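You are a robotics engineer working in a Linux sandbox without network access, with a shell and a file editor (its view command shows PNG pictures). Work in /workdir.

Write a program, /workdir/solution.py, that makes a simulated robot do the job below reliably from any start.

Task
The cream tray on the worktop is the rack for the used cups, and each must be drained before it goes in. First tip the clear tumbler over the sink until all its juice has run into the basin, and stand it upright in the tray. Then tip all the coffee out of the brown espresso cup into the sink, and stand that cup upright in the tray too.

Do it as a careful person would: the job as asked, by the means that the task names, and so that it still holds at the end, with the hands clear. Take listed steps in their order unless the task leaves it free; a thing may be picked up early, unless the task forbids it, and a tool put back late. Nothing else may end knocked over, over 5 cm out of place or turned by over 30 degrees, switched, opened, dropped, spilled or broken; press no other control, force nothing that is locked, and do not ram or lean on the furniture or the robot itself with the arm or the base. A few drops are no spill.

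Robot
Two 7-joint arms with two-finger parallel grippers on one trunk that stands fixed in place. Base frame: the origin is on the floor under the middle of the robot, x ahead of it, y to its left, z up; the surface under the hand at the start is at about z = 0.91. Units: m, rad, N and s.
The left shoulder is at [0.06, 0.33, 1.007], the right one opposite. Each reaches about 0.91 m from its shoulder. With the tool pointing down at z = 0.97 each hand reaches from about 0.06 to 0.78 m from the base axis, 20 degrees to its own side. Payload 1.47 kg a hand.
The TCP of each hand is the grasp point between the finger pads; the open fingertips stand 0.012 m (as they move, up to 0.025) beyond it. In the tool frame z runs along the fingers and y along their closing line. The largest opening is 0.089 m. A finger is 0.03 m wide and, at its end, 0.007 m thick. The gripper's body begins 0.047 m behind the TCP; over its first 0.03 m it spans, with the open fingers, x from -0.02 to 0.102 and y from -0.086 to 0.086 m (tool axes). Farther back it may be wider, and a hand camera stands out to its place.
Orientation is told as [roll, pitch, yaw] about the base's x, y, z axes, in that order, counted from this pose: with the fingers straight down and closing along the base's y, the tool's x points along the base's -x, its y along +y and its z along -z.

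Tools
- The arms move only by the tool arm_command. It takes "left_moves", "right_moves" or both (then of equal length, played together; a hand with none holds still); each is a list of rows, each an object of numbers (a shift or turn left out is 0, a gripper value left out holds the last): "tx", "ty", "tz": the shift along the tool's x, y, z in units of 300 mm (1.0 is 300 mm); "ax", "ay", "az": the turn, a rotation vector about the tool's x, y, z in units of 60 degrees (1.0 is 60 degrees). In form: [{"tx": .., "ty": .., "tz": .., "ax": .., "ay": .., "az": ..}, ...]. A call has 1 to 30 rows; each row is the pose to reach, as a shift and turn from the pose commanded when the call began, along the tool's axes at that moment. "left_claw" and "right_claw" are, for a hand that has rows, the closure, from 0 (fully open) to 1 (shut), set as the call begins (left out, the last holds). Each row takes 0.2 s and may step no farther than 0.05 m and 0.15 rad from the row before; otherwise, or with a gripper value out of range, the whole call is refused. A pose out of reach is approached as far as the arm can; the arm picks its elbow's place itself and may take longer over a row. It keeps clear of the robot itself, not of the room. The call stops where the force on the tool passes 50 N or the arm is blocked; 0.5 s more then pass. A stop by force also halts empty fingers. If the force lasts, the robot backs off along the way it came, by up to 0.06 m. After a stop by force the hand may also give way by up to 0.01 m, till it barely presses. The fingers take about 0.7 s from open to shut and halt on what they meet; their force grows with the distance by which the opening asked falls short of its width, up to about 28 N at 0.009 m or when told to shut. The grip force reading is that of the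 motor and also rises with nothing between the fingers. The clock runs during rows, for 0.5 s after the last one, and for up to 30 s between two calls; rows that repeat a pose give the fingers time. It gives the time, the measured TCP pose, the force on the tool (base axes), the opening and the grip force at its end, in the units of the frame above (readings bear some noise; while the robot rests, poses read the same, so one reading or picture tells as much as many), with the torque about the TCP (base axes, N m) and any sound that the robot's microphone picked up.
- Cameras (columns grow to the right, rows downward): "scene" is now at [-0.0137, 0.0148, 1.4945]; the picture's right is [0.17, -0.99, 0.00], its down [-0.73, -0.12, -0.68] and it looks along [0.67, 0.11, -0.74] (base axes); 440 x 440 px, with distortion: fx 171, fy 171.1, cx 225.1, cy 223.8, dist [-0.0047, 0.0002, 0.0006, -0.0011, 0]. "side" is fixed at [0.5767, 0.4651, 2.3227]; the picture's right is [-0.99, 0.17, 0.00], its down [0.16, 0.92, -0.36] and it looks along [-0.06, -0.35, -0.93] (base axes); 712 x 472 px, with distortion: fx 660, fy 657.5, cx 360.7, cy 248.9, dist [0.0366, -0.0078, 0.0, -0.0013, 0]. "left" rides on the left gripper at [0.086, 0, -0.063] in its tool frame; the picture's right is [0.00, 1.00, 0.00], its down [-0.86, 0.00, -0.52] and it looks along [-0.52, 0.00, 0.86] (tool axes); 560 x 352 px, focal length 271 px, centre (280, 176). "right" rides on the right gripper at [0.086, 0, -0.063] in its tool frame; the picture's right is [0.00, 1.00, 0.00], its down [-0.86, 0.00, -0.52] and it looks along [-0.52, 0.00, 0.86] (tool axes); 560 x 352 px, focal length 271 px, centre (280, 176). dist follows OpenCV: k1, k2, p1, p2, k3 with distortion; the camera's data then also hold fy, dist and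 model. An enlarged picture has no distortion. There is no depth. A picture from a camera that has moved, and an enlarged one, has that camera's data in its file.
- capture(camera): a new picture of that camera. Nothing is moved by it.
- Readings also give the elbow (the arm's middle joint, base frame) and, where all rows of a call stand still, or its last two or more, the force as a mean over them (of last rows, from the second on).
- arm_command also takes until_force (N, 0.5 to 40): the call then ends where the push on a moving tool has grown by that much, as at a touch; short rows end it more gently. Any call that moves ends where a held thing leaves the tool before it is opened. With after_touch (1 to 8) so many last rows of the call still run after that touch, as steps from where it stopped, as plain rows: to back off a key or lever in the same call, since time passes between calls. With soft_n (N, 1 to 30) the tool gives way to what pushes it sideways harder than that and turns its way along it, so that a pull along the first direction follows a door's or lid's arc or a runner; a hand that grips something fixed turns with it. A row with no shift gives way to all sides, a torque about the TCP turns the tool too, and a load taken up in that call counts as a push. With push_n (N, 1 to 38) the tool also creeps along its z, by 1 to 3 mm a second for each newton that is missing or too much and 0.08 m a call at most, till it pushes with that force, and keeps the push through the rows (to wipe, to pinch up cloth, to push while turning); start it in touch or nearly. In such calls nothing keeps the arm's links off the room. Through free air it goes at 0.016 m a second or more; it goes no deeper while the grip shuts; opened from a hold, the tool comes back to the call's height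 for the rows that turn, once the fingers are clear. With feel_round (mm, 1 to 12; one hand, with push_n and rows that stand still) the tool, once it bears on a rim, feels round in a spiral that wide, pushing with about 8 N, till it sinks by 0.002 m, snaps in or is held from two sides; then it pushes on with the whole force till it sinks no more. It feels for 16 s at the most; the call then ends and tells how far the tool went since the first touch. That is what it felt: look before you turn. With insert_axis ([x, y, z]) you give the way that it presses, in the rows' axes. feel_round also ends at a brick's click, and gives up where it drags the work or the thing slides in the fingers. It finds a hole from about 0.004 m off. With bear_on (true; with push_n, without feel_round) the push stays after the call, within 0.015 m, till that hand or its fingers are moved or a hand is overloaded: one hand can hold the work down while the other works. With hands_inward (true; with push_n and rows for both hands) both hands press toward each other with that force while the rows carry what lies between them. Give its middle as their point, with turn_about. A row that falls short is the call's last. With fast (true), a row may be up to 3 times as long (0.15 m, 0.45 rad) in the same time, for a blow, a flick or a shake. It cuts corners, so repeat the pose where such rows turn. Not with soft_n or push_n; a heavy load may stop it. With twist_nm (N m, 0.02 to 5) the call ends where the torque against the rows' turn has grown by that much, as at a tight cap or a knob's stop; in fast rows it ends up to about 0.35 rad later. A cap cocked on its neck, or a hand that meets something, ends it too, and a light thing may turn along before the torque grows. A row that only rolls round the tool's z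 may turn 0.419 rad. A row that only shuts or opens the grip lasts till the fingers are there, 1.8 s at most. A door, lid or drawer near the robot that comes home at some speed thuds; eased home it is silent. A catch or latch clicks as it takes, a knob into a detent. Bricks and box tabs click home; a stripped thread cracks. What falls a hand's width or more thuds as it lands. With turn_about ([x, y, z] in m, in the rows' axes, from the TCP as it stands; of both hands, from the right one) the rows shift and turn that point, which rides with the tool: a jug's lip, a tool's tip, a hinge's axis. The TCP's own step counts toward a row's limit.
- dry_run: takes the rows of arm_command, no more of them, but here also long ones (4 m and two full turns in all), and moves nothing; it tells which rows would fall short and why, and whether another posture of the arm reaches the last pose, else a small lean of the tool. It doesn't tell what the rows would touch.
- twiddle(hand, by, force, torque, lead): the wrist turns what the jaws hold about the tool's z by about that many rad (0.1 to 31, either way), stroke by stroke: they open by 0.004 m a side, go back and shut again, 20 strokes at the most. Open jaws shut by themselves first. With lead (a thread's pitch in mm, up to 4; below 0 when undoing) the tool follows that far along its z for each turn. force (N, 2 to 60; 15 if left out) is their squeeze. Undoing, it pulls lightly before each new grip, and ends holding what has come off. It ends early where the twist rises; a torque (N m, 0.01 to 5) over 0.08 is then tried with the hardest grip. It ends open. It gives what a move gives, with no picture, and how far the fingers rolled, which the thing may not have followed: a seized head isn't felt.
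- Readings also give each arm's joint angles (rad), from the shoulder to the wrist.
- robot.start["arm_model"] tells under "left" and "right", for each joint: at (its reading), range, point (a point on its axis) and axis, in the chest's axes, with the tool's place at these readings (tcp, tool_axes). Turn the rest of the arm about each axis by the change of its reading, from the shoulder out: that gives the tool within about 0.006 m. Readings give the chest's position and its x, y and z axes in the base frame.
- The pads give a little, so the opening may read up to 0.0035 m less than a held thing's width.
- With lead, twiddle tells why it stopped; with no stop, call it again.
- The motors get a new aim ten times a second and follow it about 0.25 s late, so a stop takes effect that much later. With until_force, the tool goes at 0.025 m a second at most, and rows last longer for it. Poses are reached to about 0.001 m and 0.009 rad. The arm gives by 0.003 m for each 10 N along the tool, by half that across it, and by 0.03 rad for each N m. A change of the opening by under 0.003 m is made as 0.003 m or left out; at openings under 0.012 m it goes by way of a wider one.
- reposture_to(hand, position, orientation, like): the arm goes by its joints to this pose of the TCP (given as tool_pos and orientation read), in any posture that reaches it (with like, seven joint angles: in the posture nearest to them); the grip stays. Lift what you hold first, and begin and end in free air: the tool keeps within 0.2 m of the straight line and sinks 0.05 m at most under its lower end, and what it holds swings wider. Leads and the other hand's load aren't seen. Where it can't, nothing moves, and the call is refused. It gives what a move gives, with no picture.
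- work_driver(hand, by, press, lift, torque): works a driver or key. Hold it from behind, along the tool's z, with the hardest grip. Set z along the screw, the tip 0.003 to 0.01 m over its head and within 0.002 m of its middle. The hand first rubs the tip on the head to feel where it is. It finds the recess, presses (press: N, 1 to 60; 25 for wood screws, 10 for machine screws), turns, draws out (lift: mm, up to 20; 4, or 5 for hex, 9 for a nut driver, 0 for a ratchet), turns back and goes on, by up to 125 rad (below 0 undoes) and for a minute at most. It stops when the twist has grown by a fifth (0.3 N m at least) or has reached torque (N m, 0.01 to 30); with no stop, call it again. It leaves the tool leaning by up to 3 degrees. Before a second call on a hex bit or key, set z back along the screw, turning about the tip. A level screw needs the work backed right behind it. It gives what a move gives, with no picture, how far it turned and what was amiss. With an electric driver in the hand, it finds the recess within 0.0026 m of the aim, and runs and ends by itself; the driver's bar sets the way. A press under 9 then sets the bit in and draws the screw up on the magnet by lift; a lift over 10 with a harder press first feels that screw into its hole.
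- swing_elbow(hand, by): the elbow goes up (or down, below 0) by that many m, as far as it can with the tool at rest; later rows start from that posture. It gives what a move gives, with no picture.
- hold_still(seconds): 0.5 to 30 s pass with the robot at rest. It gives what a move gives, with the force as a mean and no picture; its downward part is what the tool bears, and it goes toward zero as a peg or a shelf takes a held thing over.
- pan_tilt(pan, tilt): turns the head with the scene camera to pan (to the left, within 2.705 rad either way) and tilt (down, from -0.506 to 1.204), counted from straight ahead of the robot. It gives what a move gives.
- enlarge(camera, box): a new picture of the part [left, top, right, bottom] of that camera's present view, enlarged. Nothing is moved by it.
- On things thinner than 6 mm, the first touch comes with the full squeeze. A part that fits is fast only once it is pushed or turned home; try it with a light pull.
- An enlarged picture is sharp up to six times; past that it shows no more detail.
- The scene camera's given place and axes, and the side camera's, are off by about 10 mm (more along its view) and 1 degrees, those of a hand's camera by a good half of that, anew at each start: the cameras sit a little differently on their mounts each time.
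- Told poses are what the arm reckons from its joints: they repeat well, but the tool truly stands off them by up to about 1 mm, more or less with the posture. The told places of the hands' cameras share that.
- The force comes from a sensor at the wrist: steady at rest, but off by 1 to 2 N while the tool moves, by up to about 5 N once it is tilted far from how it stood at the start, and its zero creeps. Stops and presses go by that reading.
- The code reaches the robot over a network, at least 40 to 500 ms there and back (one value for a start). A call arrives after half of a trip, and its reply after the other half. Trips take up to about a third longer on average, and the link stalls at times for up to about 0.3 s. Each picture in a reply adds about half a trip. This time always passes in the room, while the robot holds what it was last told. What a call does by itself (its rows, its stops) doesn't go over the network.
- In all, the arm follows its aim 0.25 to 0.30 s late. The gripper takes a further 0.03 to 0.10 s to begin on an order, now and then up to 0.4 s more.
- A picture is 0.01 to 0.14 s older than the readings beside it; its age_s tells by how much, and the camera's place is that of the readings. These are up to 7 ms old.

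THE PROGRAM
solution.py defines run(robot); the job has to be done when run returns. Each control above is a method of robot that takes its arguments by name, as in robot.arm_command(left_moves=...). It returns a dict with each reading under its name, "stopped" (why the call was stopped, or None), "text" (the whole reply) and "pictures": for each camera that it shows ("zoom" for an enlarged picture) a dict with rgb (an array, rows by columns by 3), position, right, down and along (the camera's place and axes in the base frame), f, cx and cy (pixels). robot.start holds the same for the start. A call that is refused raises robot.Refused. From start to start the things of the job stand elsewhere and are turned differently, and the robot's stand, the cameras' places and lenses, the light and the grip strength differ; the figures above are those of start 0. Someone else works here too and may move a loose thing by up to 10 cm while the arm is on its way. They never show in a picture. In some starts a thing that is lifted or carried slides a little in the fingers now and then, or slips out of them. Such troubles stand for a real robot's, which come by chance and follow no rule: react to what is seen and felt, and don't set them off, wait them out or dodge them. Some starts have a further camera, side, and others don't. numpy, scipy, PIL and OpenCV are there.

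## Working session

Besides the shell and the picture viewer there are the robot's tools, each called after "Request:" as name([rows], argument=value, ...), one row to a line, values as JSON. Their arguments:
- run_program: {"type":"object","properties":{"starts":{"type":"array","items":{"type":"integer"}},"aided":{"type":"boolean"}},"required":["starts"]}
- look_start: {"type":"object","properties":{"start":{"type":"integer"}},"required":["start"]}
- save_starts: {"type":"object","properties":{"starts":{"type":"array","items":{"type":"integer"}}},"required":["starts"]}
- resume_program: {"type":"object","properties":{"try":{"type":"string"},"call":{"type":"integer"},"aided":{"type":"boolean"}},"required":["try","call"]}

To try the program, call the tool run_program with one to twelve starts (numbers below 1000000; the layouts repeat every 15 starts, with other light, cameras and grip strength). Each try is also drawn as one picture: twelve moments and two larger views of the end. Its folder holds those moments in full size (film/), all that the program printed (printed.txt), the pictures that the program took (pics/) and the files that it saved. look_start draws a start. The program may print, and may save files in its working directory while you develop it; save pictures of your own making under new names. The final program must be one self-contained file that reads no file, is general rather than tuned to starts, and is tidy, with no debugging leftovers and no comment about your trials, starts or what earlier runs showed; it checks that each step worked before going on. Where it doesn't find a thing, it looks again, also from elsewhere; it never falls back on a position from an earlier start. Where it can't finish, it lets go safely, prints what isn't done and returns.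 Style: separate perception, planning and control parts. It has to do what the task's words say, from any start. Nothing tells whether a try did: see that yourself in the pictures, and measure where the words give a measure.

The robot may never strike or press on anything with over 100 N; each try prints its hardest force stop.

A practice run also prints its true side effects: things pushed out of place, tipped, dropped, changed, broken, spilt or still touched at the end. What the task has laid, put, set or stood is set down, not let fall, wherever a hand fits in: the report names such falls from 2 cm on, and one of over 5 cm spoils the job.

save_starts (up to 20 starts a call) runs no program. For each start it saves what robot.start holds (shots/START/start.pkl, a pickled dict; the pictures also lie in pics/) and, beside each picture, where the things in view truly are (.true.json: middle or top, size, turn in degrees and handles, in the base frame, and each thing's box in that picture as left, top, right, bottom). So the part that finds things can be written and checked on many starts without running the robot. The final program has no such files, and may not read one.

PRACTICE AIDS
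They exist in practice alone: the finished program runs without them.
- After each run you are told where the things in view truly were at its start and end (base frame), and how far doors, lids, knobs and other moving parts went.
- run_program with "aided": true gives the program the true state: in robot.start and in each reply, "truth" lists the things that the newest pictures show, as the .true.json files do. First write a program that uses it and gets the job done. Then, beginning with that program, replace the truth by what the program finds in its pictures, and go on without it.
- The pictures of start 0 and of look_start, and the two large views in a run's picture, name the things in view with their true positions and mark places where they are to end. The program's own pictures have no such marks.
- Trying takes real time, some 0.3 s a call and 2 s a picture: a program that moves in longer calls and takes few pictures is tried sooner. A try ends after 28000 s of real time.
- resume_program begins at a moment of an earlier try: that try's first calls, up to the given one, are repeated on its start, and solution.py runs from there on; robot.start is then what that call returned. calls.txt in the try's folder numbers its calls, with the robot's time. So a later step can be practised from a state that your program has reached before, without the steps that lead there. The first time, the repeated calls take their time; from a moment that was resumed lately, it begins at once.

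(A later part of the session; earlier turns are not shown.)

```bash
cd /workdir && ls -la . src dev && cat src/00_head.py
```

```text
.:
total 68
drwxr-xr-x  9 agent agent  4096 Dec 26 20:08 .
drwxr-xr-x 22 root  root   4096 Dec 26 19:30 ..
drwxr-xr-x  2 agent agent  4096 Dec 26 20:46 dev
drwxr-xr-x  2 agent agent  4096 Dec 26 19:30 pics
drwxr-xr-x 23 agent agent  4096 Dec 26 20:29 runs
drwxr-xr-x 37 agent agent  4096 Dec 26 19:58 shots
-rw-r--r--  1 agent agent 29366 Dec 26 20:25 solution.py
drwxr-xr-x  2 agent agent  4096 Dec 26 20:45 src
drwxr-xr-x  3 agent agent  4096 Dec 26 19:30 start0
drwxr-xr-x  2 agent agent  4096 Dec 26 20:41 view

dev:
total 72
drwxr-xr-x 2 agent agent 4096 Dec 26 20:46 .
drwxr-xr-x 9 agent agent 4096 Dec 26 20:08 ..
-rw-r--r-- 1 agent agent 7160 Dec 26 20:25 aided.py
-rw-r--r-- 1 agent agent 2736 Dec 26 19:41 base.py
-rw-r--r-- 1 agent agent 1407 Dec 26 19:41 exp1.py
-rw-r--r-- 1 agent agent 1780 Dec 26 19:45 exp2.py
-rw-r--r-- 1 agent agent 3296 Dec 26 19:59 exp3.py
-rw-r--r-- 1 agent agent 1058 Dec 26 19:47 grid1.py
-rw-r--r-- 1 agent agent 1208 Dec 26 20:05 links.py
-rw-r--r-- 1 agent agent  388 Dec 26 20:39 logs.py
-rw-r--r-- 1 agent agent  974 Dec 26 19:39 montage.py
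-rw-r--r-- 1 agent agent 2722 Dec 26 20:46 mounts.pkl
-rw-r--r-- 1 agent agent  323 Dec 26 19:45 mp.py
-rw-r--r-- 1 agent agent 2700 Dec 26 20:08 plantest.py
-rw-r--r-- 1 agent agent  786 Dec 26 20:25 replan.py
-rw-r--r-- 1 agent agent  822 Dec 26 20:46 see.py
-rw-r--r-- 1 agent agent 1539 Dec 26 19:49 vis.py

src:
total 52
drwxr-xr-x 2 agent agent  4096 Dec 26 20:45 .
drwxr-xr-x 9 agent agent  4096 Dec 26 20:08 ..
-rw-r--r-- 1 agent agent  6272 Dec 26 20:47 00_head.py
-rw-r--r-- 1 agent agent 14327 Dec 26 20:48 10_see.py
-rw-r--r-- 1 agent agent 16438 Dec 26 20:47 20_plan.py
"""Drain a tumbler and an espresso cup into the sink and stand both in the tray.

The right arm does the job; the left one only stands aside. Each vessel is taken by its
sides with the hand leaning and its camera on top, so that the camera looks into the vessel.

Parts: shared geometry, perception (pictures -> things), planning (things -> hand paths)
and control (paths -> robot calls, with a check after every step).
Units are metres and radians, in the robot's base frame unless a name says otherwise.
"""
from copy import copy
from dataclasses import dataclass, field, replace
from itertools import islice, product
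from typing import NamedTuple

import cv2
import numpy as np
from scipy import ndimage
from scipy.optimize import least_squares
from scipy.spatial.transform import Rotation

# ======================================================================================
# Shared geometry
# ======================================================================================

EX, EY, EZ = np.eye(3)
WORKTOP = 0.91
OPEN_GAP = 0.089
TOOL_AT_REST = np.diag([-1.0, 1.0, -1.0])   # the tool's axes at orientation [0, 0, 0]

TRAY_HALF = np.array([0.15, 0.09])
TRAY_HEIGHT = 0.04
TRAY_WALL = 0.006
TRAY_FLOOR = WORKTOP + 0.005
BASIN_HALF = np.array([0.185, 0.228])
HANDLE_REACH = 0.051                         # from a cup's axis to the tip of its handle


def deg(angle):
    return np.radians(angle)


def unit(vector):
    return vector / np.linalg.norm(vector)


def level(angle):
    """The level unit vector with this bearing."""
    return np.array([np.cos(angle), np.sin(angle), 0.0])


def bearing(vector):
    return np.arctan2(vector[1], vector[0])


def wrap(angle):
    return (angle + np.pi) % (2 * np.pi) - np.pi


def at_height(xy, z):
    return np.array([xy[0], xy[1], z])


def turn(rotation_vector):
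    return cv2.Rodrigues(np.asarray(rotation_vector, float))[0]


def turn_vector(matrix):
    return Rotation.from_matrix(matrix).as_rotvec()


def circle(centre, axis, radius, angles):
    """Points of a circle about an axis."""
    across = unit(np.cross(axis, EY if abs(axis[1]) < 0.9 else EX))
    spokes = np.outer(np.cos(angles), -across) + np.outer(np.sin(angles), np.cross(across, axis))
    return centre + radius * spokes


def round_angles(count):
    return np.arange(count) * 2 * np.pi / count


def fingertip(gap):
    """How far beyond the TCP the fingers end at this opening."""
    return np.interp(gap, [0.0, 0.06, OPEN_GAP], [0.025, 0.020, 0.012])


class Pose(NamedTuple):
    p: np.ndarray
    R: np.ndarray

    def moved(self, shift):
        return Pose(self.p + shift, self.R)

    def to_base(self, points):
        return points @ self.R.T + self.p

    def to_tool(self, points):
        return (points - self.p) @ self.R

    def then(self, local):
        """The pose that stands at `local` in this one's frame."""
        return Pose(self.to_base(local.p), self.R @ local.R)

    def inverse(self):
        return Pose(-self.p @ self.R, self.R.T)


@dataclass(frozen=True)
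class Vessel:
    """The shape of a kind of vessel, and where it is best held."""
    name: str
    rim_radius: float
    foot_radius: float
    height: float
    has_handle: bool
    grip_depth: float       # of the TCP under the rim


TUMBLER = Vessel("tumbler", 0.040, 0.034, 0.092, False, 0.026)
CUP = Vessel("espresso cup", 0.031, 0.024, 0.058, True, 0.020)
WHITE_CUP = replace(CUP, name="white cup")


@dataclass(frozen=True)
class Standing:
    """A vessel that stands upright."""
    vessel: Vessel
    foot: np.ndarray        # the middle of its underside
    handle: float = 0.0     # the bearing of its handle

    @property
    def rim(self):
        return self.foot + self.vessel.height * EZ


@dataclass(frozen=True)
class Held:
    """A vessel in the hand, in the tool's frame."""
    vessel: Vessel
    rim: np.ndarray
    axis: np.ndarray
    handle: np.ndarray

    @property
    def foot(self):
        return self.rim - self.vessel.height * self.axis

    @classmethod
    def taken(cls, thing, pose):
        return cls(thing.vessel, pose.to_tool(thing.rim), EZ @ pose.R, level(thing.handle) @ pose.R)

    def outline(self, margin=0.0):
        """Points on its wall and handle."""
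        vessel = self.vessel
        points = [circle(self.foot + part * vessel.height * self.axis, self.axis,
                         np.interp(part, [0, 1], [vessel.foot_radius, vessel.rim_radius]) + margin, round_angles(16))
                  for part in (0.0, 0.5, 1.0)]
        if vessel.has_handle:
            points.append([self.rim - drop * self.axis + HANDLE_REACH * self.handle for drop in (0.01, 0.025, 0.04)])
        return np.vstack(points)


@dataclass(frozen=True)
class Rectangle:
    """A level rectangle: the tray, or the opening of the basin."""
    centre: np.ndarray
    yaw: float
    half: np.ndarray

    def to_base(self, local):
        return local @ turn(self.yaw * EZ)[:2, :2].T + self.centre

    def to_local(self, xy):
        return (xy - self.centre) @ turn(self.yaw * EZ)[:2, :2]

    def margin(self, xy):
        """How far inside its outline points lie."""
        return np.min(self.half - np.abs(self.to_local(xy)), axis=-1)


@dataclass(frozen=True)
class Post:
    """An upright cylinder that stands on the worktop."""
    centre: np.ndarray
    radius: float
    height: float

    def distance(self, points):
        aside = np.linalg.norm(points[..., :2] - self.centre, axis=-1) - self.radius
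        above = points[..., 2] - WORKTOP - self.height
        return np.hypot(np.maximum(aside, 0), np.maximum(above, 0)) + np.minimum(np.maximum(aside, above), 0)


@dataclass(frozen=True)
class Block:
    """A box that is turned only about the vertical."""
    centre: np.ndarray
    yaw: float
    half: np.ndarray

    def distance(self, points):
        beyond = np.abs((points - self.centre) @ turn(self.yaw * EZ)) - self.half
        return np.linalg.norm(np.maximum(beyond, 0), axis=-1) + np.minimum(beyond.max(axis=-1), 0)


@dataclass
class Scene:
    """What has been seen so far."""
    basin: Rectangle = None
    tray: Rectangle = None
    vessels: dict = field(default_factory=dict)     # Vessel -> Standing
    clutter: dict = field(default_factory=dict)     # name -> Post
```

```bash
cd /workdir && cat src/10_see.py
```

```text
# ======================================================================================
# Perception
# ======================================================================================

NOMINAL_MOUNT = Pose(np.array([0.086, 0.0, -0.063]), turn(deg(-31.14) * EY) @ turn(deg(90) * EZ))
# Edges of an open finger's silhouette, in the tool's frame: from, to, outward.
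FINGER_EDGES = np.array([
    [(0.011, 0.0445, 0.012), (-0.011, 0.0445, 0.012), (0, 0, 1)],
    [(-0.015, 0.0445, 0.008), (-0.015, 0.0445, -0.025), (-1, 0, 0)],
    [(0.015, 0.0515, 0.011), (0.015, 0.0515, -0.002), (0, 1, 0)],
    [(0.015, 0.048, 0.012), (0.015, 0.0505, 0.012), (0, 0, 1)]])
FLANGE = np.array([[-0.23, -0.268], [0.28, 0.268]])     # the sink's outer edge, from the middle of the basin
SEARCHED = np.array([[0.2, -0.9], [1.1, 0.8]])          # the part of the worktop that is looked at
KETTLE_RADIUS = 0.095


class Outline(NamedTuple):
    """Points on the edges of a model, with the edge's direction and the way out at each."""
    points: np.ndarray
    along: np.ndarray
    outward: np.ndarray

    def placed(self, pose):
        return Outline(pose.to_base(self.points), self.along @ pose.R.T, self.outward @ pose.R.T)

    def only(self, chosen):
        return Outline(*(part[chosen] for part in self))


def straight_outline(edges, spacing):
    """The outline of (from, to, outward) edges."""
    rows = [(point, unit(end - start), outward) for start, end, outward in edges
            for point in np.linspace(start, end, 2 + int(np.linalg.norm(end - start) / spacing))]
    return Outline(*np.array(rows).transpose(1, 0, 2))


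def ring_outline(radius, axis=EZ, count=72):
    spokes = circle(np.zeros(3), axis, 1.0, round_angles(count))
    return Outline(radius * spokes, np.cross(axis, spokes), spokes)


def box_outline(low, high, corner, spacing):
    """The outline of a level rectangle, without its rounded corners."""
    (x0, y0), (x1, y1) = low, high
    edges = [[(x, y0 + corner, 0), (x, y1 - corner, 0), way * EX] for x, way in ((x0, -1), (x1, 1))]
    edges += [[(x0 + corner, y, 0), (x1 - corner, y, 0), way * EY] for y, way in ((y0, -1), (y1, 1))]
    return straight_outline(np.array(edges), spacing)


def sample(image, pixels):
    """The image's values at (column, row) places."""
    places = np.moveaxis(pixels[..., ::-1] - 0.5, -1, 0)
    return ndimage.map_coordinates(image, places, order=1, mode="nearest")


class View:
    """A picture of a hand's camera, with the camera's true place and the pixels that show the room."""

    def __init__(self, picture, mount):
        told = Pose(np.array(picture["position"]), np.column_stack([picture[k] for k in ("right", "down", "along")]))
        self.tool = told.then(NOMINAL_MOUNT.inverse())
        self.camera = self.tool.then(mount)
        self.focal, self.centre = picture["f"], np.array([picture["cx"], picture["cy"]])
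        self.rgb = np.asarray(picture["rgb"])

        rgb = cv2.GaussianBlur(self.rgb.astype(np.float32), (0, 0), 0.7)
        grey = rgb.mean(axis=2)
        low, high = np.percentile(grey, [50, 85])
        red, green, blue = np.moveaxis(rgb / np.median(rgb[(grey >= low) & (grey <= high)], axis=0), 2, 0)
        self.bright = (red + green + blue) / 3
        self.red = red - green
        self.green = np.log((green + 0.05) / (np.maximum(red, blue) + 0.05))
        # Shade is yellower than full light; the second term takes that out.
        self.cream = np.log(((red + green) / 2 + 0.08) / (blue + 0.08)) + 0.3 * np.log(np.clip(self.bright, 0.4, 1.1))

        self.free = np.zeros(grey.shape, np.uint8)
        self.free[3:-3, 3:-3] = 1

    def beyond_hand(self, gap, held=None):
        """The same view without the pixels that the fingers and what they hold cover."""
        tip = fingertip(gap)
        pad = list(product((-0.016, 0.016), (gap / 2 - 0.0005, gap / 2 + 0.012), (tip + 0.001, -0.05)))
        link = list(product((-0.016, 0.016), (gap / 2, gap / 2 + 0.045), (tip - 0.036, -0.05)))
        parts = [np.array(corners) * [1, side, 1] for corners in (pad, link) for side in (-1, 1)]
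        if held is not None:
            parts.append(held.outline(0.003))
        view = copy(self)
        view.free = self.free * ~np.any([self.cover(self.tool.to_base(part)) for part in parts], axis=0)
        return view

    def project(self, points):
        ahead = self.camera.to_tool(points)
        return self.centre + self.focal * ahead[..., :2] / np.maximum(ahead[..., 2:], 0.01)

    def on_level(self, pixels, z):
        """Where (x, y) the rays through some pixels meet a level plane below the camera."""
        rays = np.column_stack([(pixels - self.centre) / self.focal, np.ones(len(pixels))]) @ self.camera.R.T
        return self.camera.p[:2] + rays[:, :2] * (self.camera.p[2] - z) / np.maximum(-rays[:, 2:], 0.1)

    def cover(self, points):
        """The pixels within the convex outline of some points."""
        mask = np.zeros(self.free.shape, np.uint8)
        cv2.fillConvexPoly(mask, cv2.convexHull(np.clip(self.project(points), -5000, 5000).astype(np.int32)), 1)
        return mask > 0

    def trace(self, outline):
        """An outline's pixels and its outward normals in the picture."""
        pixels = self.project(outline.points)
        along = self.project(outline.points + 1e-4 * outline.along) - pixels
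        outward = self.project(outline.points + 1e-4 * outline.outward) - pixels
        normals = along[..., ::-1] * [1, -1] / (np.linalg.norm(along, axis=-1, keepdims=True) + 1e-9)
        return pixels, normals * np.sign(np.sum(normals * outward, axis=-1, keepdims=True))


def dark_inside(inner, _, outer):
    return outer - inner


def light_inside(inner, _, outer):
    return inner - outer


def dark_line(inner, on, outer):
    return np.minimum(inner, outer) - on


def pale_rim(inner, on, outer):
    return np.minimum(on - inner, on - outer + 0.12)


class Look(NamedTuple):
    """How an outline shows: in which image, by what contrast across it, and how faintly at the least."""
    image: np.ndarray
    contrast: callable
    faintest: float
    width: float = 0.0      # of the outline itself


class Fit(NamedTuple):
    params: np.ndarray
    seen: float             # the part of the outline that is in view
    support: float          # the part of that which lies on an edge of the picture


def contrasts(view, look, outline, offsets):
    """An outline's pixels, normals and visibility, and its contrast when shifted outward by each offset."""
    pixels, normals = view.trace(outline)
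    depth = np.maximum(view.camera.to_tool(outline.points)[:, 2], 0.01)
    span = np.maximum(1.5, look.width * view.focal / depth)[:, None]
    probes = [pixels[:, None] + (offsets + side * span)[..., None] * normals[:, None] for side in (-1, 0, 1)]
    seen = np.all([sample(view.free, pixels + side * span * normals) > 0 for side in (-1, 1)], axis=0)
    return pixels, normals, seen, look.contrast(*(sample(look.image, probe) for probe in probes))


def fit_outline(view, look, model, start, spread, reach):
    """Moves a model (parameters -> outline) onto the edges of a picture, searching ever less far."""
    params = start = np.array(start, float)
    depth = np.median(view.camera.to_tool(model(start).points)[:, 2])
    for farthest in np.geomspace(np.clip(reach * view.focal / max(depth, 0.05), 2, 40), 2, 4):
        offsets = np.linspace(-farthest, farthest, 41)
        pixels, normals, seen, strength = contrasts(view, look, model(params), offsets)
        found = seen & (strength.max(axis=1) > look.faintest)
        edges = pixels + offsets[strength.argmax(axis=1), None] * normals

        def misses(guess):
            off = np.sum((view.project(model(guess).points) - edges) * normals, axis=1)
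            return np.r_[off[found], (guess - start) / spread]

        params = least_squares(misses, params, loss="soft_l1", f_scale=0.5, x_scale=spread, max_nfev=15).x
    _, _, seen, strength = contrasts(view, look, model(params), np.array([-1.0, 0.0, 1.0]))
    return Fit(params, seen.mean(), np.sum(seen & (strength.max(axis=1) > look.faintest)) / max(seen.sum(), 1))


def best_shift(view, look, outline, shifts):
    """Of many shifts of an outline, the one with the most contrast."""
    many = Outline((outline.points + shifts[:, None]).reshape(-1, 3),
                   *(np.tile(part, (len(shifts), 1)) for part in outline[1:]))
    _, _, seen, strength = contrasts(view, look, many, np.zeros(1))
    scores = seen * np.clip(strength[:, 0], -look.faintest, 3 * look.faintest)
    return shifts[scores.reshape(len(shifts), -1).sum(axis=1).argmax()]


def lattice(*axes):
    return np.stack(np.meshgrid(*axes), axis=-1).reshape(-1, len(axes))


def search(view, look, outlines, z, slack=1, count=3):
    """The places (x, y, index of the outline) at which level outlines at one height match a picture best."""
    rows, columns = view.free.shape
    corners = view.on_level(lattice([0, columns], [0, rows]), z)
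    low, high = np.clip([corners.min(axis=0), corners.max(axis=0)], *SEARCHED)
    cell = 1.5 * (view.camera.p[2] - z) / view.focal
    if np.any(high - low < 4 * cell):
        return []
    xs, ys = np.meshgrid(*map(np.arange, low, high, (cell, cell)), indexing="ij")
    pixels = view.project(np.dstack([xs, ys, np.full(xs.shape, z)]))
    image, free = sample(look.image, pixels), ndimage.minimum_filter(sample(view.free, pixels), 3)

    # The contrast across an edge at every place, for each of a few directions of that edge.
    span, border = max(1.2, look.width / cell), int(max(abs(o.points).max() for o in outlines) / cell) + 1
    across = []
    for angle in round_angles(16):
        inner, outer = (ndimage.shift(image, side * span * level(angle)[:2], order=1, mode="nearest") for side in (1, -1))
        strength = np.clip(look.contrast(inner, image, outer), 0, 2 * look.faintest) * free
        across.append(np.pad(ndimage.maximum_filter(strength, 2 * slack + 1), border))

    scores = np.zeros((len(outlines), *xs.shape), np.float32)
    for score, outline in zip(scores, outlines):
        for (i, j), outward in zip(np.round(outline.points[:, :2] / cell).astype(int) + border, outline.outward):
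            score += across[round(bearing(outward) * 8 / np.pi) % 16][i:i + xs.shape[0], j:j + xs.shape[1]]
    best, places = ndimage.gaussian_filter(scores.max(axis=0), slack), []
    for _ in range(count):
        i, j = np.unravel_index(best.argmax(), best.shape)
        places.append((xs[i, j], ys[i, j], scores[:, i, j].argmax()))
        best[np.hypot(xs - xs[i, j], ys - ys[i, j]) < 0.02] = -1
    return places


def find_mount(pictures):
    """Where a hand's camera truly sits, from the open fingers in its pictures; None if they are not made out."""
    view = View(dict(pictures[0], rgb=np.max([picture["rgb"] for picture in pictures], axis=0)), NOMINAL_MOUNT)
    look = Look(view.bright, dark_inside, 0.12)
    fingers = straight_outline(np.vstack([FINGER_EDGES, FINGER_EDGES * [1, -1, 1]]), 0.002)

    def true_mount(error):
        return NOMINAL_MOUNT.then(Pose(error[:3], turn(error[3:])))

    def model(error):
        return fingers.placed(view.camera.then(true_mount(error).inverse()))

    steps = np.arange(-0.014, 0.0141, 0.001)
    shifts = lattice(steps, steps, 1.5 * steps[::2]) @ view.camera.R.T
    shift = best_shift(view, look._replace(width=0.001), model(np.zeros(6)), shifts)
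    fit = fit_outline(view, look, model, np.r_[-shift @ view.camera.R, 0, 0, 0], np.repeat([0.01, 0.004], 3), 0.002)
    return true_mount(fit.params) if fit.support > 0.7 else None


def level_pose(x, y, z, yaw=0.0):
    return Pose(np.array([x, y, z]), turn(yaw * EZ))


def fit_basin(view):
    """Fits of the sink's dark flange: x and y of the basin's middle, and its yaw."""
    look, flange = Look(view.bright, dark_inside, 0.1), box_outline(*FLANGE, 0.02, 0.02)
    yaws = deg(np.arange(-20, 21, 2))
    return [fit_outline(view, look, lambda at: flange.placed(level_pose(at[0], at[1], WORKTOP, at[2])),
                        [x, y, yaws[index]], [0.02, 0.02, 0.05], 0.012)
            for x, y, index in search(view, look, [flange.placed(level_pose(0, 0, 0, yaw)) for yaw in yaws], WORKTOP)]


def fit_tray(view, start):
    """A fit of the cream tray's silhouette: x, y and yaw."""
    top = box_outline(-TRAY_HALF, TRAY_HALF, 0.012, 0.01)
    placed = top.placed(level_pose(start[0], start[1], WORKTOP + TRAY_HEIGHT, start[2]))
    wall_shows = np.sum((view.camera.p - placed.points) * placed.outward, axis=1) > 0.02
    silhouette = top._replace(points=top.points - np.outer(wall_shows, (TRAY_HEIGHT - 0.004) * EZ))
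    return fit_outline(view, tray_look(view),
                       lambda at: silhouette.placed(level_pose(at[0], at[1], WORKTOP + TRAY_HEIGHT, at[2])),
                       start, [0.01, 0.01, 0.05], 0.018)


def tray_look(view):
    return Look(view.cream, light_inside, 0.05, 0.003)


def search_tray(view):
    top, yaws = box_outline(-TRAY_HALF, TRAY_HALF, 0.012, 0.02), deg(np.arange(-90, 90, 4))
    places = search(view, tray_look(view), [top.placed(level_pose(0, 0, 0, yaw)) for yaw in yaws],
                    WORKTOP + TRAY_HEIGHT, slack=2)
    return [(x, y, yaws[index]) for x, y, index in places]


def rim_look(view, vessel):
    """How a standing vessel's rim shows, and the radius at which it does."""
    if vessel is TUMBLER:
        return Look(view.bright, dark_line, 0.07, 0.0022), 0.0376
    if vessel is CUP:
        return Look(view.bright - 2 * view.red, dark_inside, 0.2), 0.0313
    return Look(view.bright, pale_rim, 0.04, 0.003), 0.0303


def fit_rim(view, vessel, start):
    """A fit of a standing vessel's rim: its middle."""
    look, radius = rim_look(view, vessel)
    ring = ring_outline(radius)
    if vessel is CUP:   # on the near side its rim hardly stands out from its own wall
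        ring = ring.only(np.sum((view.camera.p - start - ring.points) * ring.outward, axis=1) < 0.03)
    return fit_outline(view, look, lambda at: ring.placed(level_pose(*at)), start, [0.005, 0.005, 0.001], 0.004)


def search_rims(view, vessel):
    look, radius = rim_look(view, vessel)
    z = WORKTOP + vessel.height + 0.001
    return [np.array([x, y, z]) for x, y, _ in search(view, look, [ring_outline(radius, count=48)], z)]
```

```bash
cd /workdir && cat src/20_plan.py
```

```text
# ======================================================================================
# Planning
# ======================================================================================

APPROACH = 0.075            # the length of the last straight move onto a vessel
FULL_TILT = deg(112)
LIP_ANGLE = deg(35)         # of the pouring lip from the closing line: the stream just misses the
                            # lower finger, and the vessel's weight hardly twists it between the pads
STREAM_THROW = 0.045        # how far past the lip the stream may come down
BASIN_MARGINS = (0.10, 0.08)
JOINT_MARGINS = np.array([0.6, 0.1, 0.6, 0.08, 0.2, 0.1, 0.1])  # wide where the shoulder would wind itself up
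ARM_CLEARANCE = 0.015
HUB = np.array([0.42, -0.2])  # over this place the arm is folded and can set out in any direction


def hanging(down, heading):
    """The tool's axes such that `down` (tool frame) points down and the fingers point along `heading`."""
    ahead = unit(EZ - down * down[2])
    in_tool = np.array([ahead, np.cross(-down, ahead), -down])
    return np.column_stack([level(heading), level(heading + np.pi / 2), EZ]) @ in_tool


def leaning(heading, pitch):
    """The tool's axes with the fingers `pitch` off the vertical and the camera on top."""
    return hanging(np.array([-np.sin(pitch), 0.0, np.cos(pitch)]), heading)


def backed_off(pose, distance=APPROACH):
    """The pose drawn back and up, halfway between the tool's axis and the vertical."""
    return pose.moved(distance * unit(EZ - pose.R[:, 2]))


def raised(pose, z):
    return Pose(at_height(pose.p, max(z, pose.p[2])), pose.R)


def sample_path(poses, step, swing, ramp=1.0):
    """Poses along a chain of straight moves, at most `step` and `swing` apart, eased over `ramp` samples."""
    legs = [(a, b.p - a.p, turn_vector(a.R.T @ b.R)) for a, b in zip(poses, poses[1:])]
    lengths = np.array([max(np.linalg.norm(shift) / step, np.linalg.norm(twist) / swing, 1e-6)
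                        for _, shift, twist in legs])
    ends = np.cumsum(lengths)
    count = max(1, int(ends[-1]))
    while True:
        index = np.arange(count)
        speeds = np.minimum(1.0, np.minimum(index + 1, count - index) / ramp)
        if speeds.sum() >= ends[-1]:
            break
        count += 1
    samples = []
    for done in np.cumsum(speeds) / speeds.sum() * ends[-1]:
        leg = min(np.searchsorted(ends, done), len(legs) - 1)
        start, shift, twist = legs[leg]
        part = 1 - (ends[leg] - done) / lengths[leg]
        samples.append(Pose(start.p + part * shift, start.R @ turn(part * twist)))
    return samples


def hand_balls(gap):
    """Balls (x, y, z, radius) that cover the hand at this opening, in the tool's frame."""
    tip = fingertip(gap)
    pad = gap / 2
    finger = [(x, pad + 0.004, tip - 0.004, 0.004) for x in (-0.011, 0.0, 0.011)]
    finger += [(x, pad + 0.008, tip - back, 0.008) for x in (-0.007, 0.007) for back in (0.016, 0.028, 0.04, 0.052)]
    finger += [(0.0, y, z, 0.013) for y, z in np.linspace((pad + 0.012, tip - 0.058), (0.074, tip - 0.082), 3)]
    finger += [(0.0, 0.06, -0.09, 0.014)]
    body = [(x, y, -0.057, 0.01) for x in (-0.01, 0.0, 0.01) for y in np.linspace(-0.042, 0.042, 9)]
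    body += [(0.0, y, -0.085, 0.029) for y in (-0.026, 0.0, 0.026)]
    body += [(0.0, y, -0.12, 0.036) for y in (-0.018, 0.018)]
    body += [(0.0, 0.0, -0.155, 0.047), (0.0, 0.0, -0.195, 0.05), (0.0, 0.0, -0.247, 0.058)]
    fittings = [(0.098, 0.0, -0.082, 0.03), (0.062, 0.0, -0.105, 0.014),
                (-0.046, 0.0, -0.095, 0.02), (-0.046, 0.0, -0.115, 0.02)]
    return np.array(finger + [(x, -y, z, r) for x, y, z, r in finger] + body + fittings)


def load_balls(held):
    """Balls without size that outline a held vessel, in the tool's frame."""
    return np.pad(held.outline(), ((0, 0), (0, 1)))


def handle_block(thing):
    return Block(thing.foot + 0.04 * level(thing.handle) + 0.031 * EZ, thing.handle, np.array([0.011, 0.005, 0.02]))


def vessel_shapes(thing):
    body = Post(thing.foot[:2], thing.vessel.rim_radius, thing.rim[2] - WORKTOP)
    return [body, handle_block(thing)] if thing.vessel.has_handle else [body]


def tray_walls(tray):
    walls = []
    for axis, side in product((0, 1), (-1, 1)):
        middle, half = np.zeros(2), tray.half.copy()
        middle[axis], half[axis] = side * (tray.half[axis] - TRAY_WALL / 2), TRAY_WALL / 2
        walls.append(Block(at_height(tray.to_base(middle), WORKTOP), tray.yaw, at_height(half, TRAY_HEIGHT + 0.003)))
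    return walls


def fixtures(basin):
    """The tap, the wall and the wall cupboard, which are built in around the basin."""
    spans = [((0.03, 0.25), (-0.02, 0.02), (0.22, 0.39)),       # the spout
             ((0.20, 0.27), (-0.09, 0.03), (0.0, 0.30)),        # its column and lever
             ((0.30, 0.60), (-2.0, 2.0), (0.0, 2.0)),           # the wall
             ((-0.04, 0.40), (-2.0, -0.38), (0.49, 2.0))]       # the cupboard
    return [Block(at_height(basin.to_base(span.mean(axis=1)[:2]), WORKTOP + span[2].mean()),
                  basin.yaw, np.ptp(span, axis=1) / 2) for span in np.array(spans)]


def obstacles(scene, without=None):
    """Everything known to stand in the way, apart from one vessel."""
    shapes = list(scene.clutter.values())
    if scene.basin is not None:
        shapes += fixtures(scene.basin)
    if scene.tray is not None:
        shapes += tray_walls(scene.tray)
    for vessel, thing in scene.vessels.items():
        if vessel is not without:
            shapes += vessel_shapes(thing)
    return shapes


def balls_along(poses, balls):
    return np.array([np.column_stack([pose.to_base(balls[:, :3]), balls[:, 3]]) for pose in poses])


def clearance(balls, shapes):
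    return min([np.min(shape.distance(balls[..., :3]) - balls[..., 3]) for shape in shapes], default=1.0)


def headroom(balls):
    return np.min(balls[..., 2] - balls[..., 3]) - WORKTOP


class Chain:
    """The arm's kinematics. Like the robot, it follows a path with the least joint motion."""

    def __init__(self, model, chest):
        self.zero = np.array(model["at"])
        self.range = np.array(model["range"])
        self.points = chest.to_base(np.array(model["point"]))
        self.axes = np.array([unit(axis) for axis in np.array(model["axis"]) @ chest.R.T])
        self.tool = Pose(chest.to_base(np.array(model["tcp"])), chest.R @ np.array(model["tool_axes"]).T)
        self.shoulder = self.points[0]

    def forward(self, joints):
        """The tool's pose, and a point on each joint's axis with that axis."""
        R, shift = np.eye(3), np.zeros(3)
        points, axes = np.empty((7, 3)), np.empty((7, 3))
        for i, angle in enumerate(joints - self.zero):
            points[i], axes[i] = R @ self.points[i] + shift, R @ self.axes[i]
            R = R @ turn(angle * self.axes[i])
            shift = points[i] - R @ self.points[i]
        return Pose(R @ self.tool.p + shift, R @ self.tool.R), points, axes

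    def follow(self, joints, poses):
        """Balls that cover the forearm and wrist along a path, or None if the arm cannot follow it."""
        low = np.minimum(self.range[:, 0] + JOINT_MARGINS, joints - 0.02)
        high = np.maximum(self.range[:, 1] - JOINT_MARGINS, joints + 0.02)
        balls = []
        for goal in poses:
            for _ in range(8):
                pose, points, axes = self.forward(joints)
                error = np.r_[goal.p - pose.p, turn_vector(goal.R @ pose.R.T)]
                if np.linalg.norm(error) < 0.002:
                    break
                jacobian = np.vstack([np.cross(axes, pose.p - points).T, axes.T])
                joints = joints + jacobian.T @ np.linalg.solve(jacobian @ jacobian.T + 1e-4 * np.eye(6), error)
            else:
                return None
            if np.any(joints < low) or np.any(joints > high):
                return None
            # The forearm bows out to one side, along the axis of the wrist's bend.
            elbow, wrist, bow = points[3], points[5], -axes[5]
            balls.append([(*(elbow + part * (wrist - elbow) + aside * bow), radius) for part, aside, radius in (
                (1.0, 0.0, 0.055), (1.0, 0.05, 0.052), (1.0, 0.09, 0.048), (0.85, 0.1, 0.045), (0.7, 0.1, 0.045),
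                (0.55, 0.1, 0.045), (0.4, 0.06, 0.05), (0.2, 0.02, 0.055), (0.0, 0.0, 0.07))])
        return np.array(balls)


class Planner:
    """Proposes paths from the arm's present state, best first. A path is a list of tool poses."""

    def __init__(self, chain, scene, pose, joints):
        self.chain, self.scene, self.pose, self.joints = chain, scene, pose, joints

    def outward(self, point):
        """The heading in which the arm reaches a point most easily."""
        return bearing(point[:2] - self.chain.shoulder[:2])

    def arm_passes(self, path, shapes):
        balls = self.chain.follow(self.joints, sample_path([self.pose] + path, 0.04, 0.2))
        return balls is not None and min(clearance(balls, shapes), headroom(balls)) >= ARM_CLEARANCE

    def stopovers(self, goal):
        """Lists of poses to pass on the way: none, one nearer the robot, or one that unwinds the shoulder."""
        yield []
        halfway = Pose((self.pose.p + goal.p) / 2, self.pose.R @ turn(turn_vector(self.pose.R.T @ goal.R) / 2))
        yield [halfway.moved(-0.12 * level(self.outward(halfway.p)))]
        hub = Pose(at_height(HUB, goal.p[2]), hanging(-EZ @ goal.R, self.outward(HUB) - deg(10)))
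        yield [Pose(at_height(self.pose.p, goal.p[2]), hub.R), halfway._replace(R=hub.R)]
        yield [hub]

    def crossings(self, goal, stopovers, balls, shapes, lowest):
        """Clear ways to a pose that go up, across and down again, the lower ones first."""
        ends = min(clearance(balls_along([self.pose, goal], balls), shapes), 0.03)
        for z in max(goal.p[2], lowest) + np.arange(0.0, 0.2, 0.03):
            path = [Pose(at_height(pose.p, z), pose.R) for pose in stopovers + [goal]] + [goal]
            if self.pose.p[2] < z:
                path.insert(0, raised(self.pose, z))
            swept = balls_along(sample_path([self.pose] + path, 0.015, 0.1), balls)
            if clearance(swept, shapes) >= 0.8 * ends - 0.002:
                yield path

    def way_to(self, goal, balls, shapes, then=(), lowest=0.0):
        """A crossing that the whole arm can make and go on from, or None."""
        for stopovers in self.stopovers(goal):
            for path in islice(self.crossings(goal, stopovers, balls, shapes, lowest), 2):
                if self.arm_passes(path + list(then), shapes):
                    return path
        return None

    def grasps(self, thing):
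        """(way to the pose before the vessel, grasp pose) pairs."""
        vessel = thing.vessel
        others = obstacles(self.scene, without=vessel)
        own = vessel_shapes(thing)
        opened, shut = hand_balls(OPEN_GAP), hand_balls(2 * vessel.rim_radius - 0.003)
        palm = opened[opened[:, 2] < -0.05]
        outward = self.outward(thing.foot)
        rated = []
        for aside, pitch, higher in product(deg(np.arange(-100, 101, 5)), deg([45, 38, 30]), (0.0, 0.004, 0.008)):
            heading = outward + aside
            centre = thing.rim - (vessel.grip_depth - higher) * EZ - 0.004 * level(heading)
            grasp = Pose(centre, leaning(heading, pitch))
            if min(clearance(balls_along([grasp], palm), own[:1]), headroom(balls_along([grasp], shut))) < 0.003:
                continue
            stroke = [backed_off(grasp, back) for back in (0.0, 0.015, 0.035, APPROACH)]
            swept = np.vstack([balls_along(stroke, opened), balls_along([grasp], shut)])
            around, own_handle = clearance(swept, others), clearance(swept, own[1:])
            if min(around, own_handle) > 0.002:
                cost = (abs(aside) / deg(60)) ** 2 + (deg(45) - pitch) / deg(12) + higher / 0.008
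                cost += max(0.0, 0.025 - around) / 0.004 + max(0.0, 0.01 - own_handle) / 0.002
                rated.append((cost, grasp))
        for _, grasp in sorted(rated, key=lambda entry: entry[0])[:80]:
            path = self.way_to(backed_off(grasp), opened, others + own, then=[grasp, grasp.moved(0.08 * EZ)])
            if path is not None:
                yield path, grasp

    def tipping(self, held, heading, side, margin, rise, tilts):
        """The poses that tip a held vessel by these angles with its lip over the basin."""
        basin, vessel = self.scene.basin, held.vessel
        away = unit(np.cross(held.axis, EY))
        spout = side * np.cos(LIP_ANGLE) * np.cross(held.axis, away) + np.sin(LIP_ANGLE) * away
        lip = held.rim + vessel.rim_radius * spout

        def axes(tilt):
            return hanging(np.sin(tilt) * spout - np.cos(tilt) * held.axis, heading)

        throw = STREAM_THROW * basin.to_local(basin.centre + unit((axes(np.pi / 2) @ held.axis)[:2]))
        room = basin.half - margin
        spot = basin.to_base(np.clip(basin.to_local(self.chain.shoulder[:2]),
                                     -room - np.minimum(throw, 0), room - np.maximum(throw, 0)))
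        low = WORKTOP + 0.035 - held.foot @ held.axis
        return [Pose(at_height(spot - (axes(tilt) @ lip)[:2],
                               low + rise * np.interp(tilt, [deg(45), FULL_TILT], [0, 1]) ** 1.2), axes(tilt))
                for tilt in tilts]

    def pours(self, held, tilts):
        """(way to the basin, tipping poses) pairs."""
        shapes = obstacles(self.scene, without=held.vessel)
        balls = np.vstack([hand_balls(2 * held.vessel.rim_radius), load_balls(held)])
        outward = self.outward(self.scene.basin.centre)
        for rise, margin, aside, side in product(np.arange(0.09, 0.23, 0.03), BASIN_MARGINS, deg([0, -15, 15]), (1, -1)):
            poses = self.tipping(held, outward + aside, side, margin, rise, tilts)
            swept = balls_along(poses, balls)
            if clearance(swept, shapes) > 0.03 and headroom(swept) > 0.02:
                path = self.way_to(poses[0], balls, shapes, then=poses[1:], lowest=poses[0].p[2])
                if path is not None:
                    yield path, poses

    def set_down_pose(self, held, spot, heading):
        R = hanging(-held.axis, heading)
        return Pose(at_height(spot, TRAY_FLOOR) - R @ held.foot, R)

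    def hover(self, pose):
        """The pose over a place in the tray, with the vessel clear of the tray's walls."""
        return pose.moved((TRAY_HEIGHT + 0.015) * EZ)

    def placings(self, held):
        """(way to the pose over the tray, set-down pose) pairs. The far half of the tray is filled first."""
        tray, vessel = self.scene.tray, held.vessel
        shapes = obstacles(self.scene, without=vessel)
        opened, load = hand_balls(OPEN_GAP), load_balls(held)
        loaded = np.vstack([hand_balls(2 * vessel.rim_radius), load])
        racked = [thing for other, thing in self.scene.vessels.items()
                  if other is not vessel and tray.margin(thing.foot[:2]) > 0]
        far = np.sign(tray.to_local(tray.centre + level(self.outward(tray.centre))[:2])[0]) or 1.0
        wanted = -np.sign(tray.to_local(racked[0].foot[:2])[0]) if racked else far
        rated = []
        for along, across, aside in product(np.arange(-0.09, 0.091, 0.015), (0.0, -0.02, 0.02),
                                            deg(np.arange(-60, 61, 10))):
            if not racked and abs(along) < 0.04:
                continue
            spot = tray.to_base(np.array([along, across]))
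            pose = self.set_down_pose(held, spot, self.outward(spot) + aside)
            swept = np.vstack([balls_along([backed_off(pose, back) for back in (0.0, 0.025, 0.05, APPROACH)],
                                           opened).reshape(-1, 4),
                               balls_along([pose, pose.moved(0.025 * EZ), self.hover(pose)], loaded).reshape(-1, 4)])
            around = clearance(swept, shapes)
            if around > 0.004:
                cost = (abs(aside) / deg(45)) ** 2 + abs(along - 0.06 * wanted) / 0.04 + abs(across) / 0.03
                rated.append((cost + max(0.0, 0.025 - around) / 0.004, pose))
        for _, pose in sorted(rated, key=lambda entry: entry[0])[:60]:
            path = self.way_to(self.hover(pose), loaded, shapes, then=[pose, backed_off(pose)])
            if path is not None:
                yield path, pose
```

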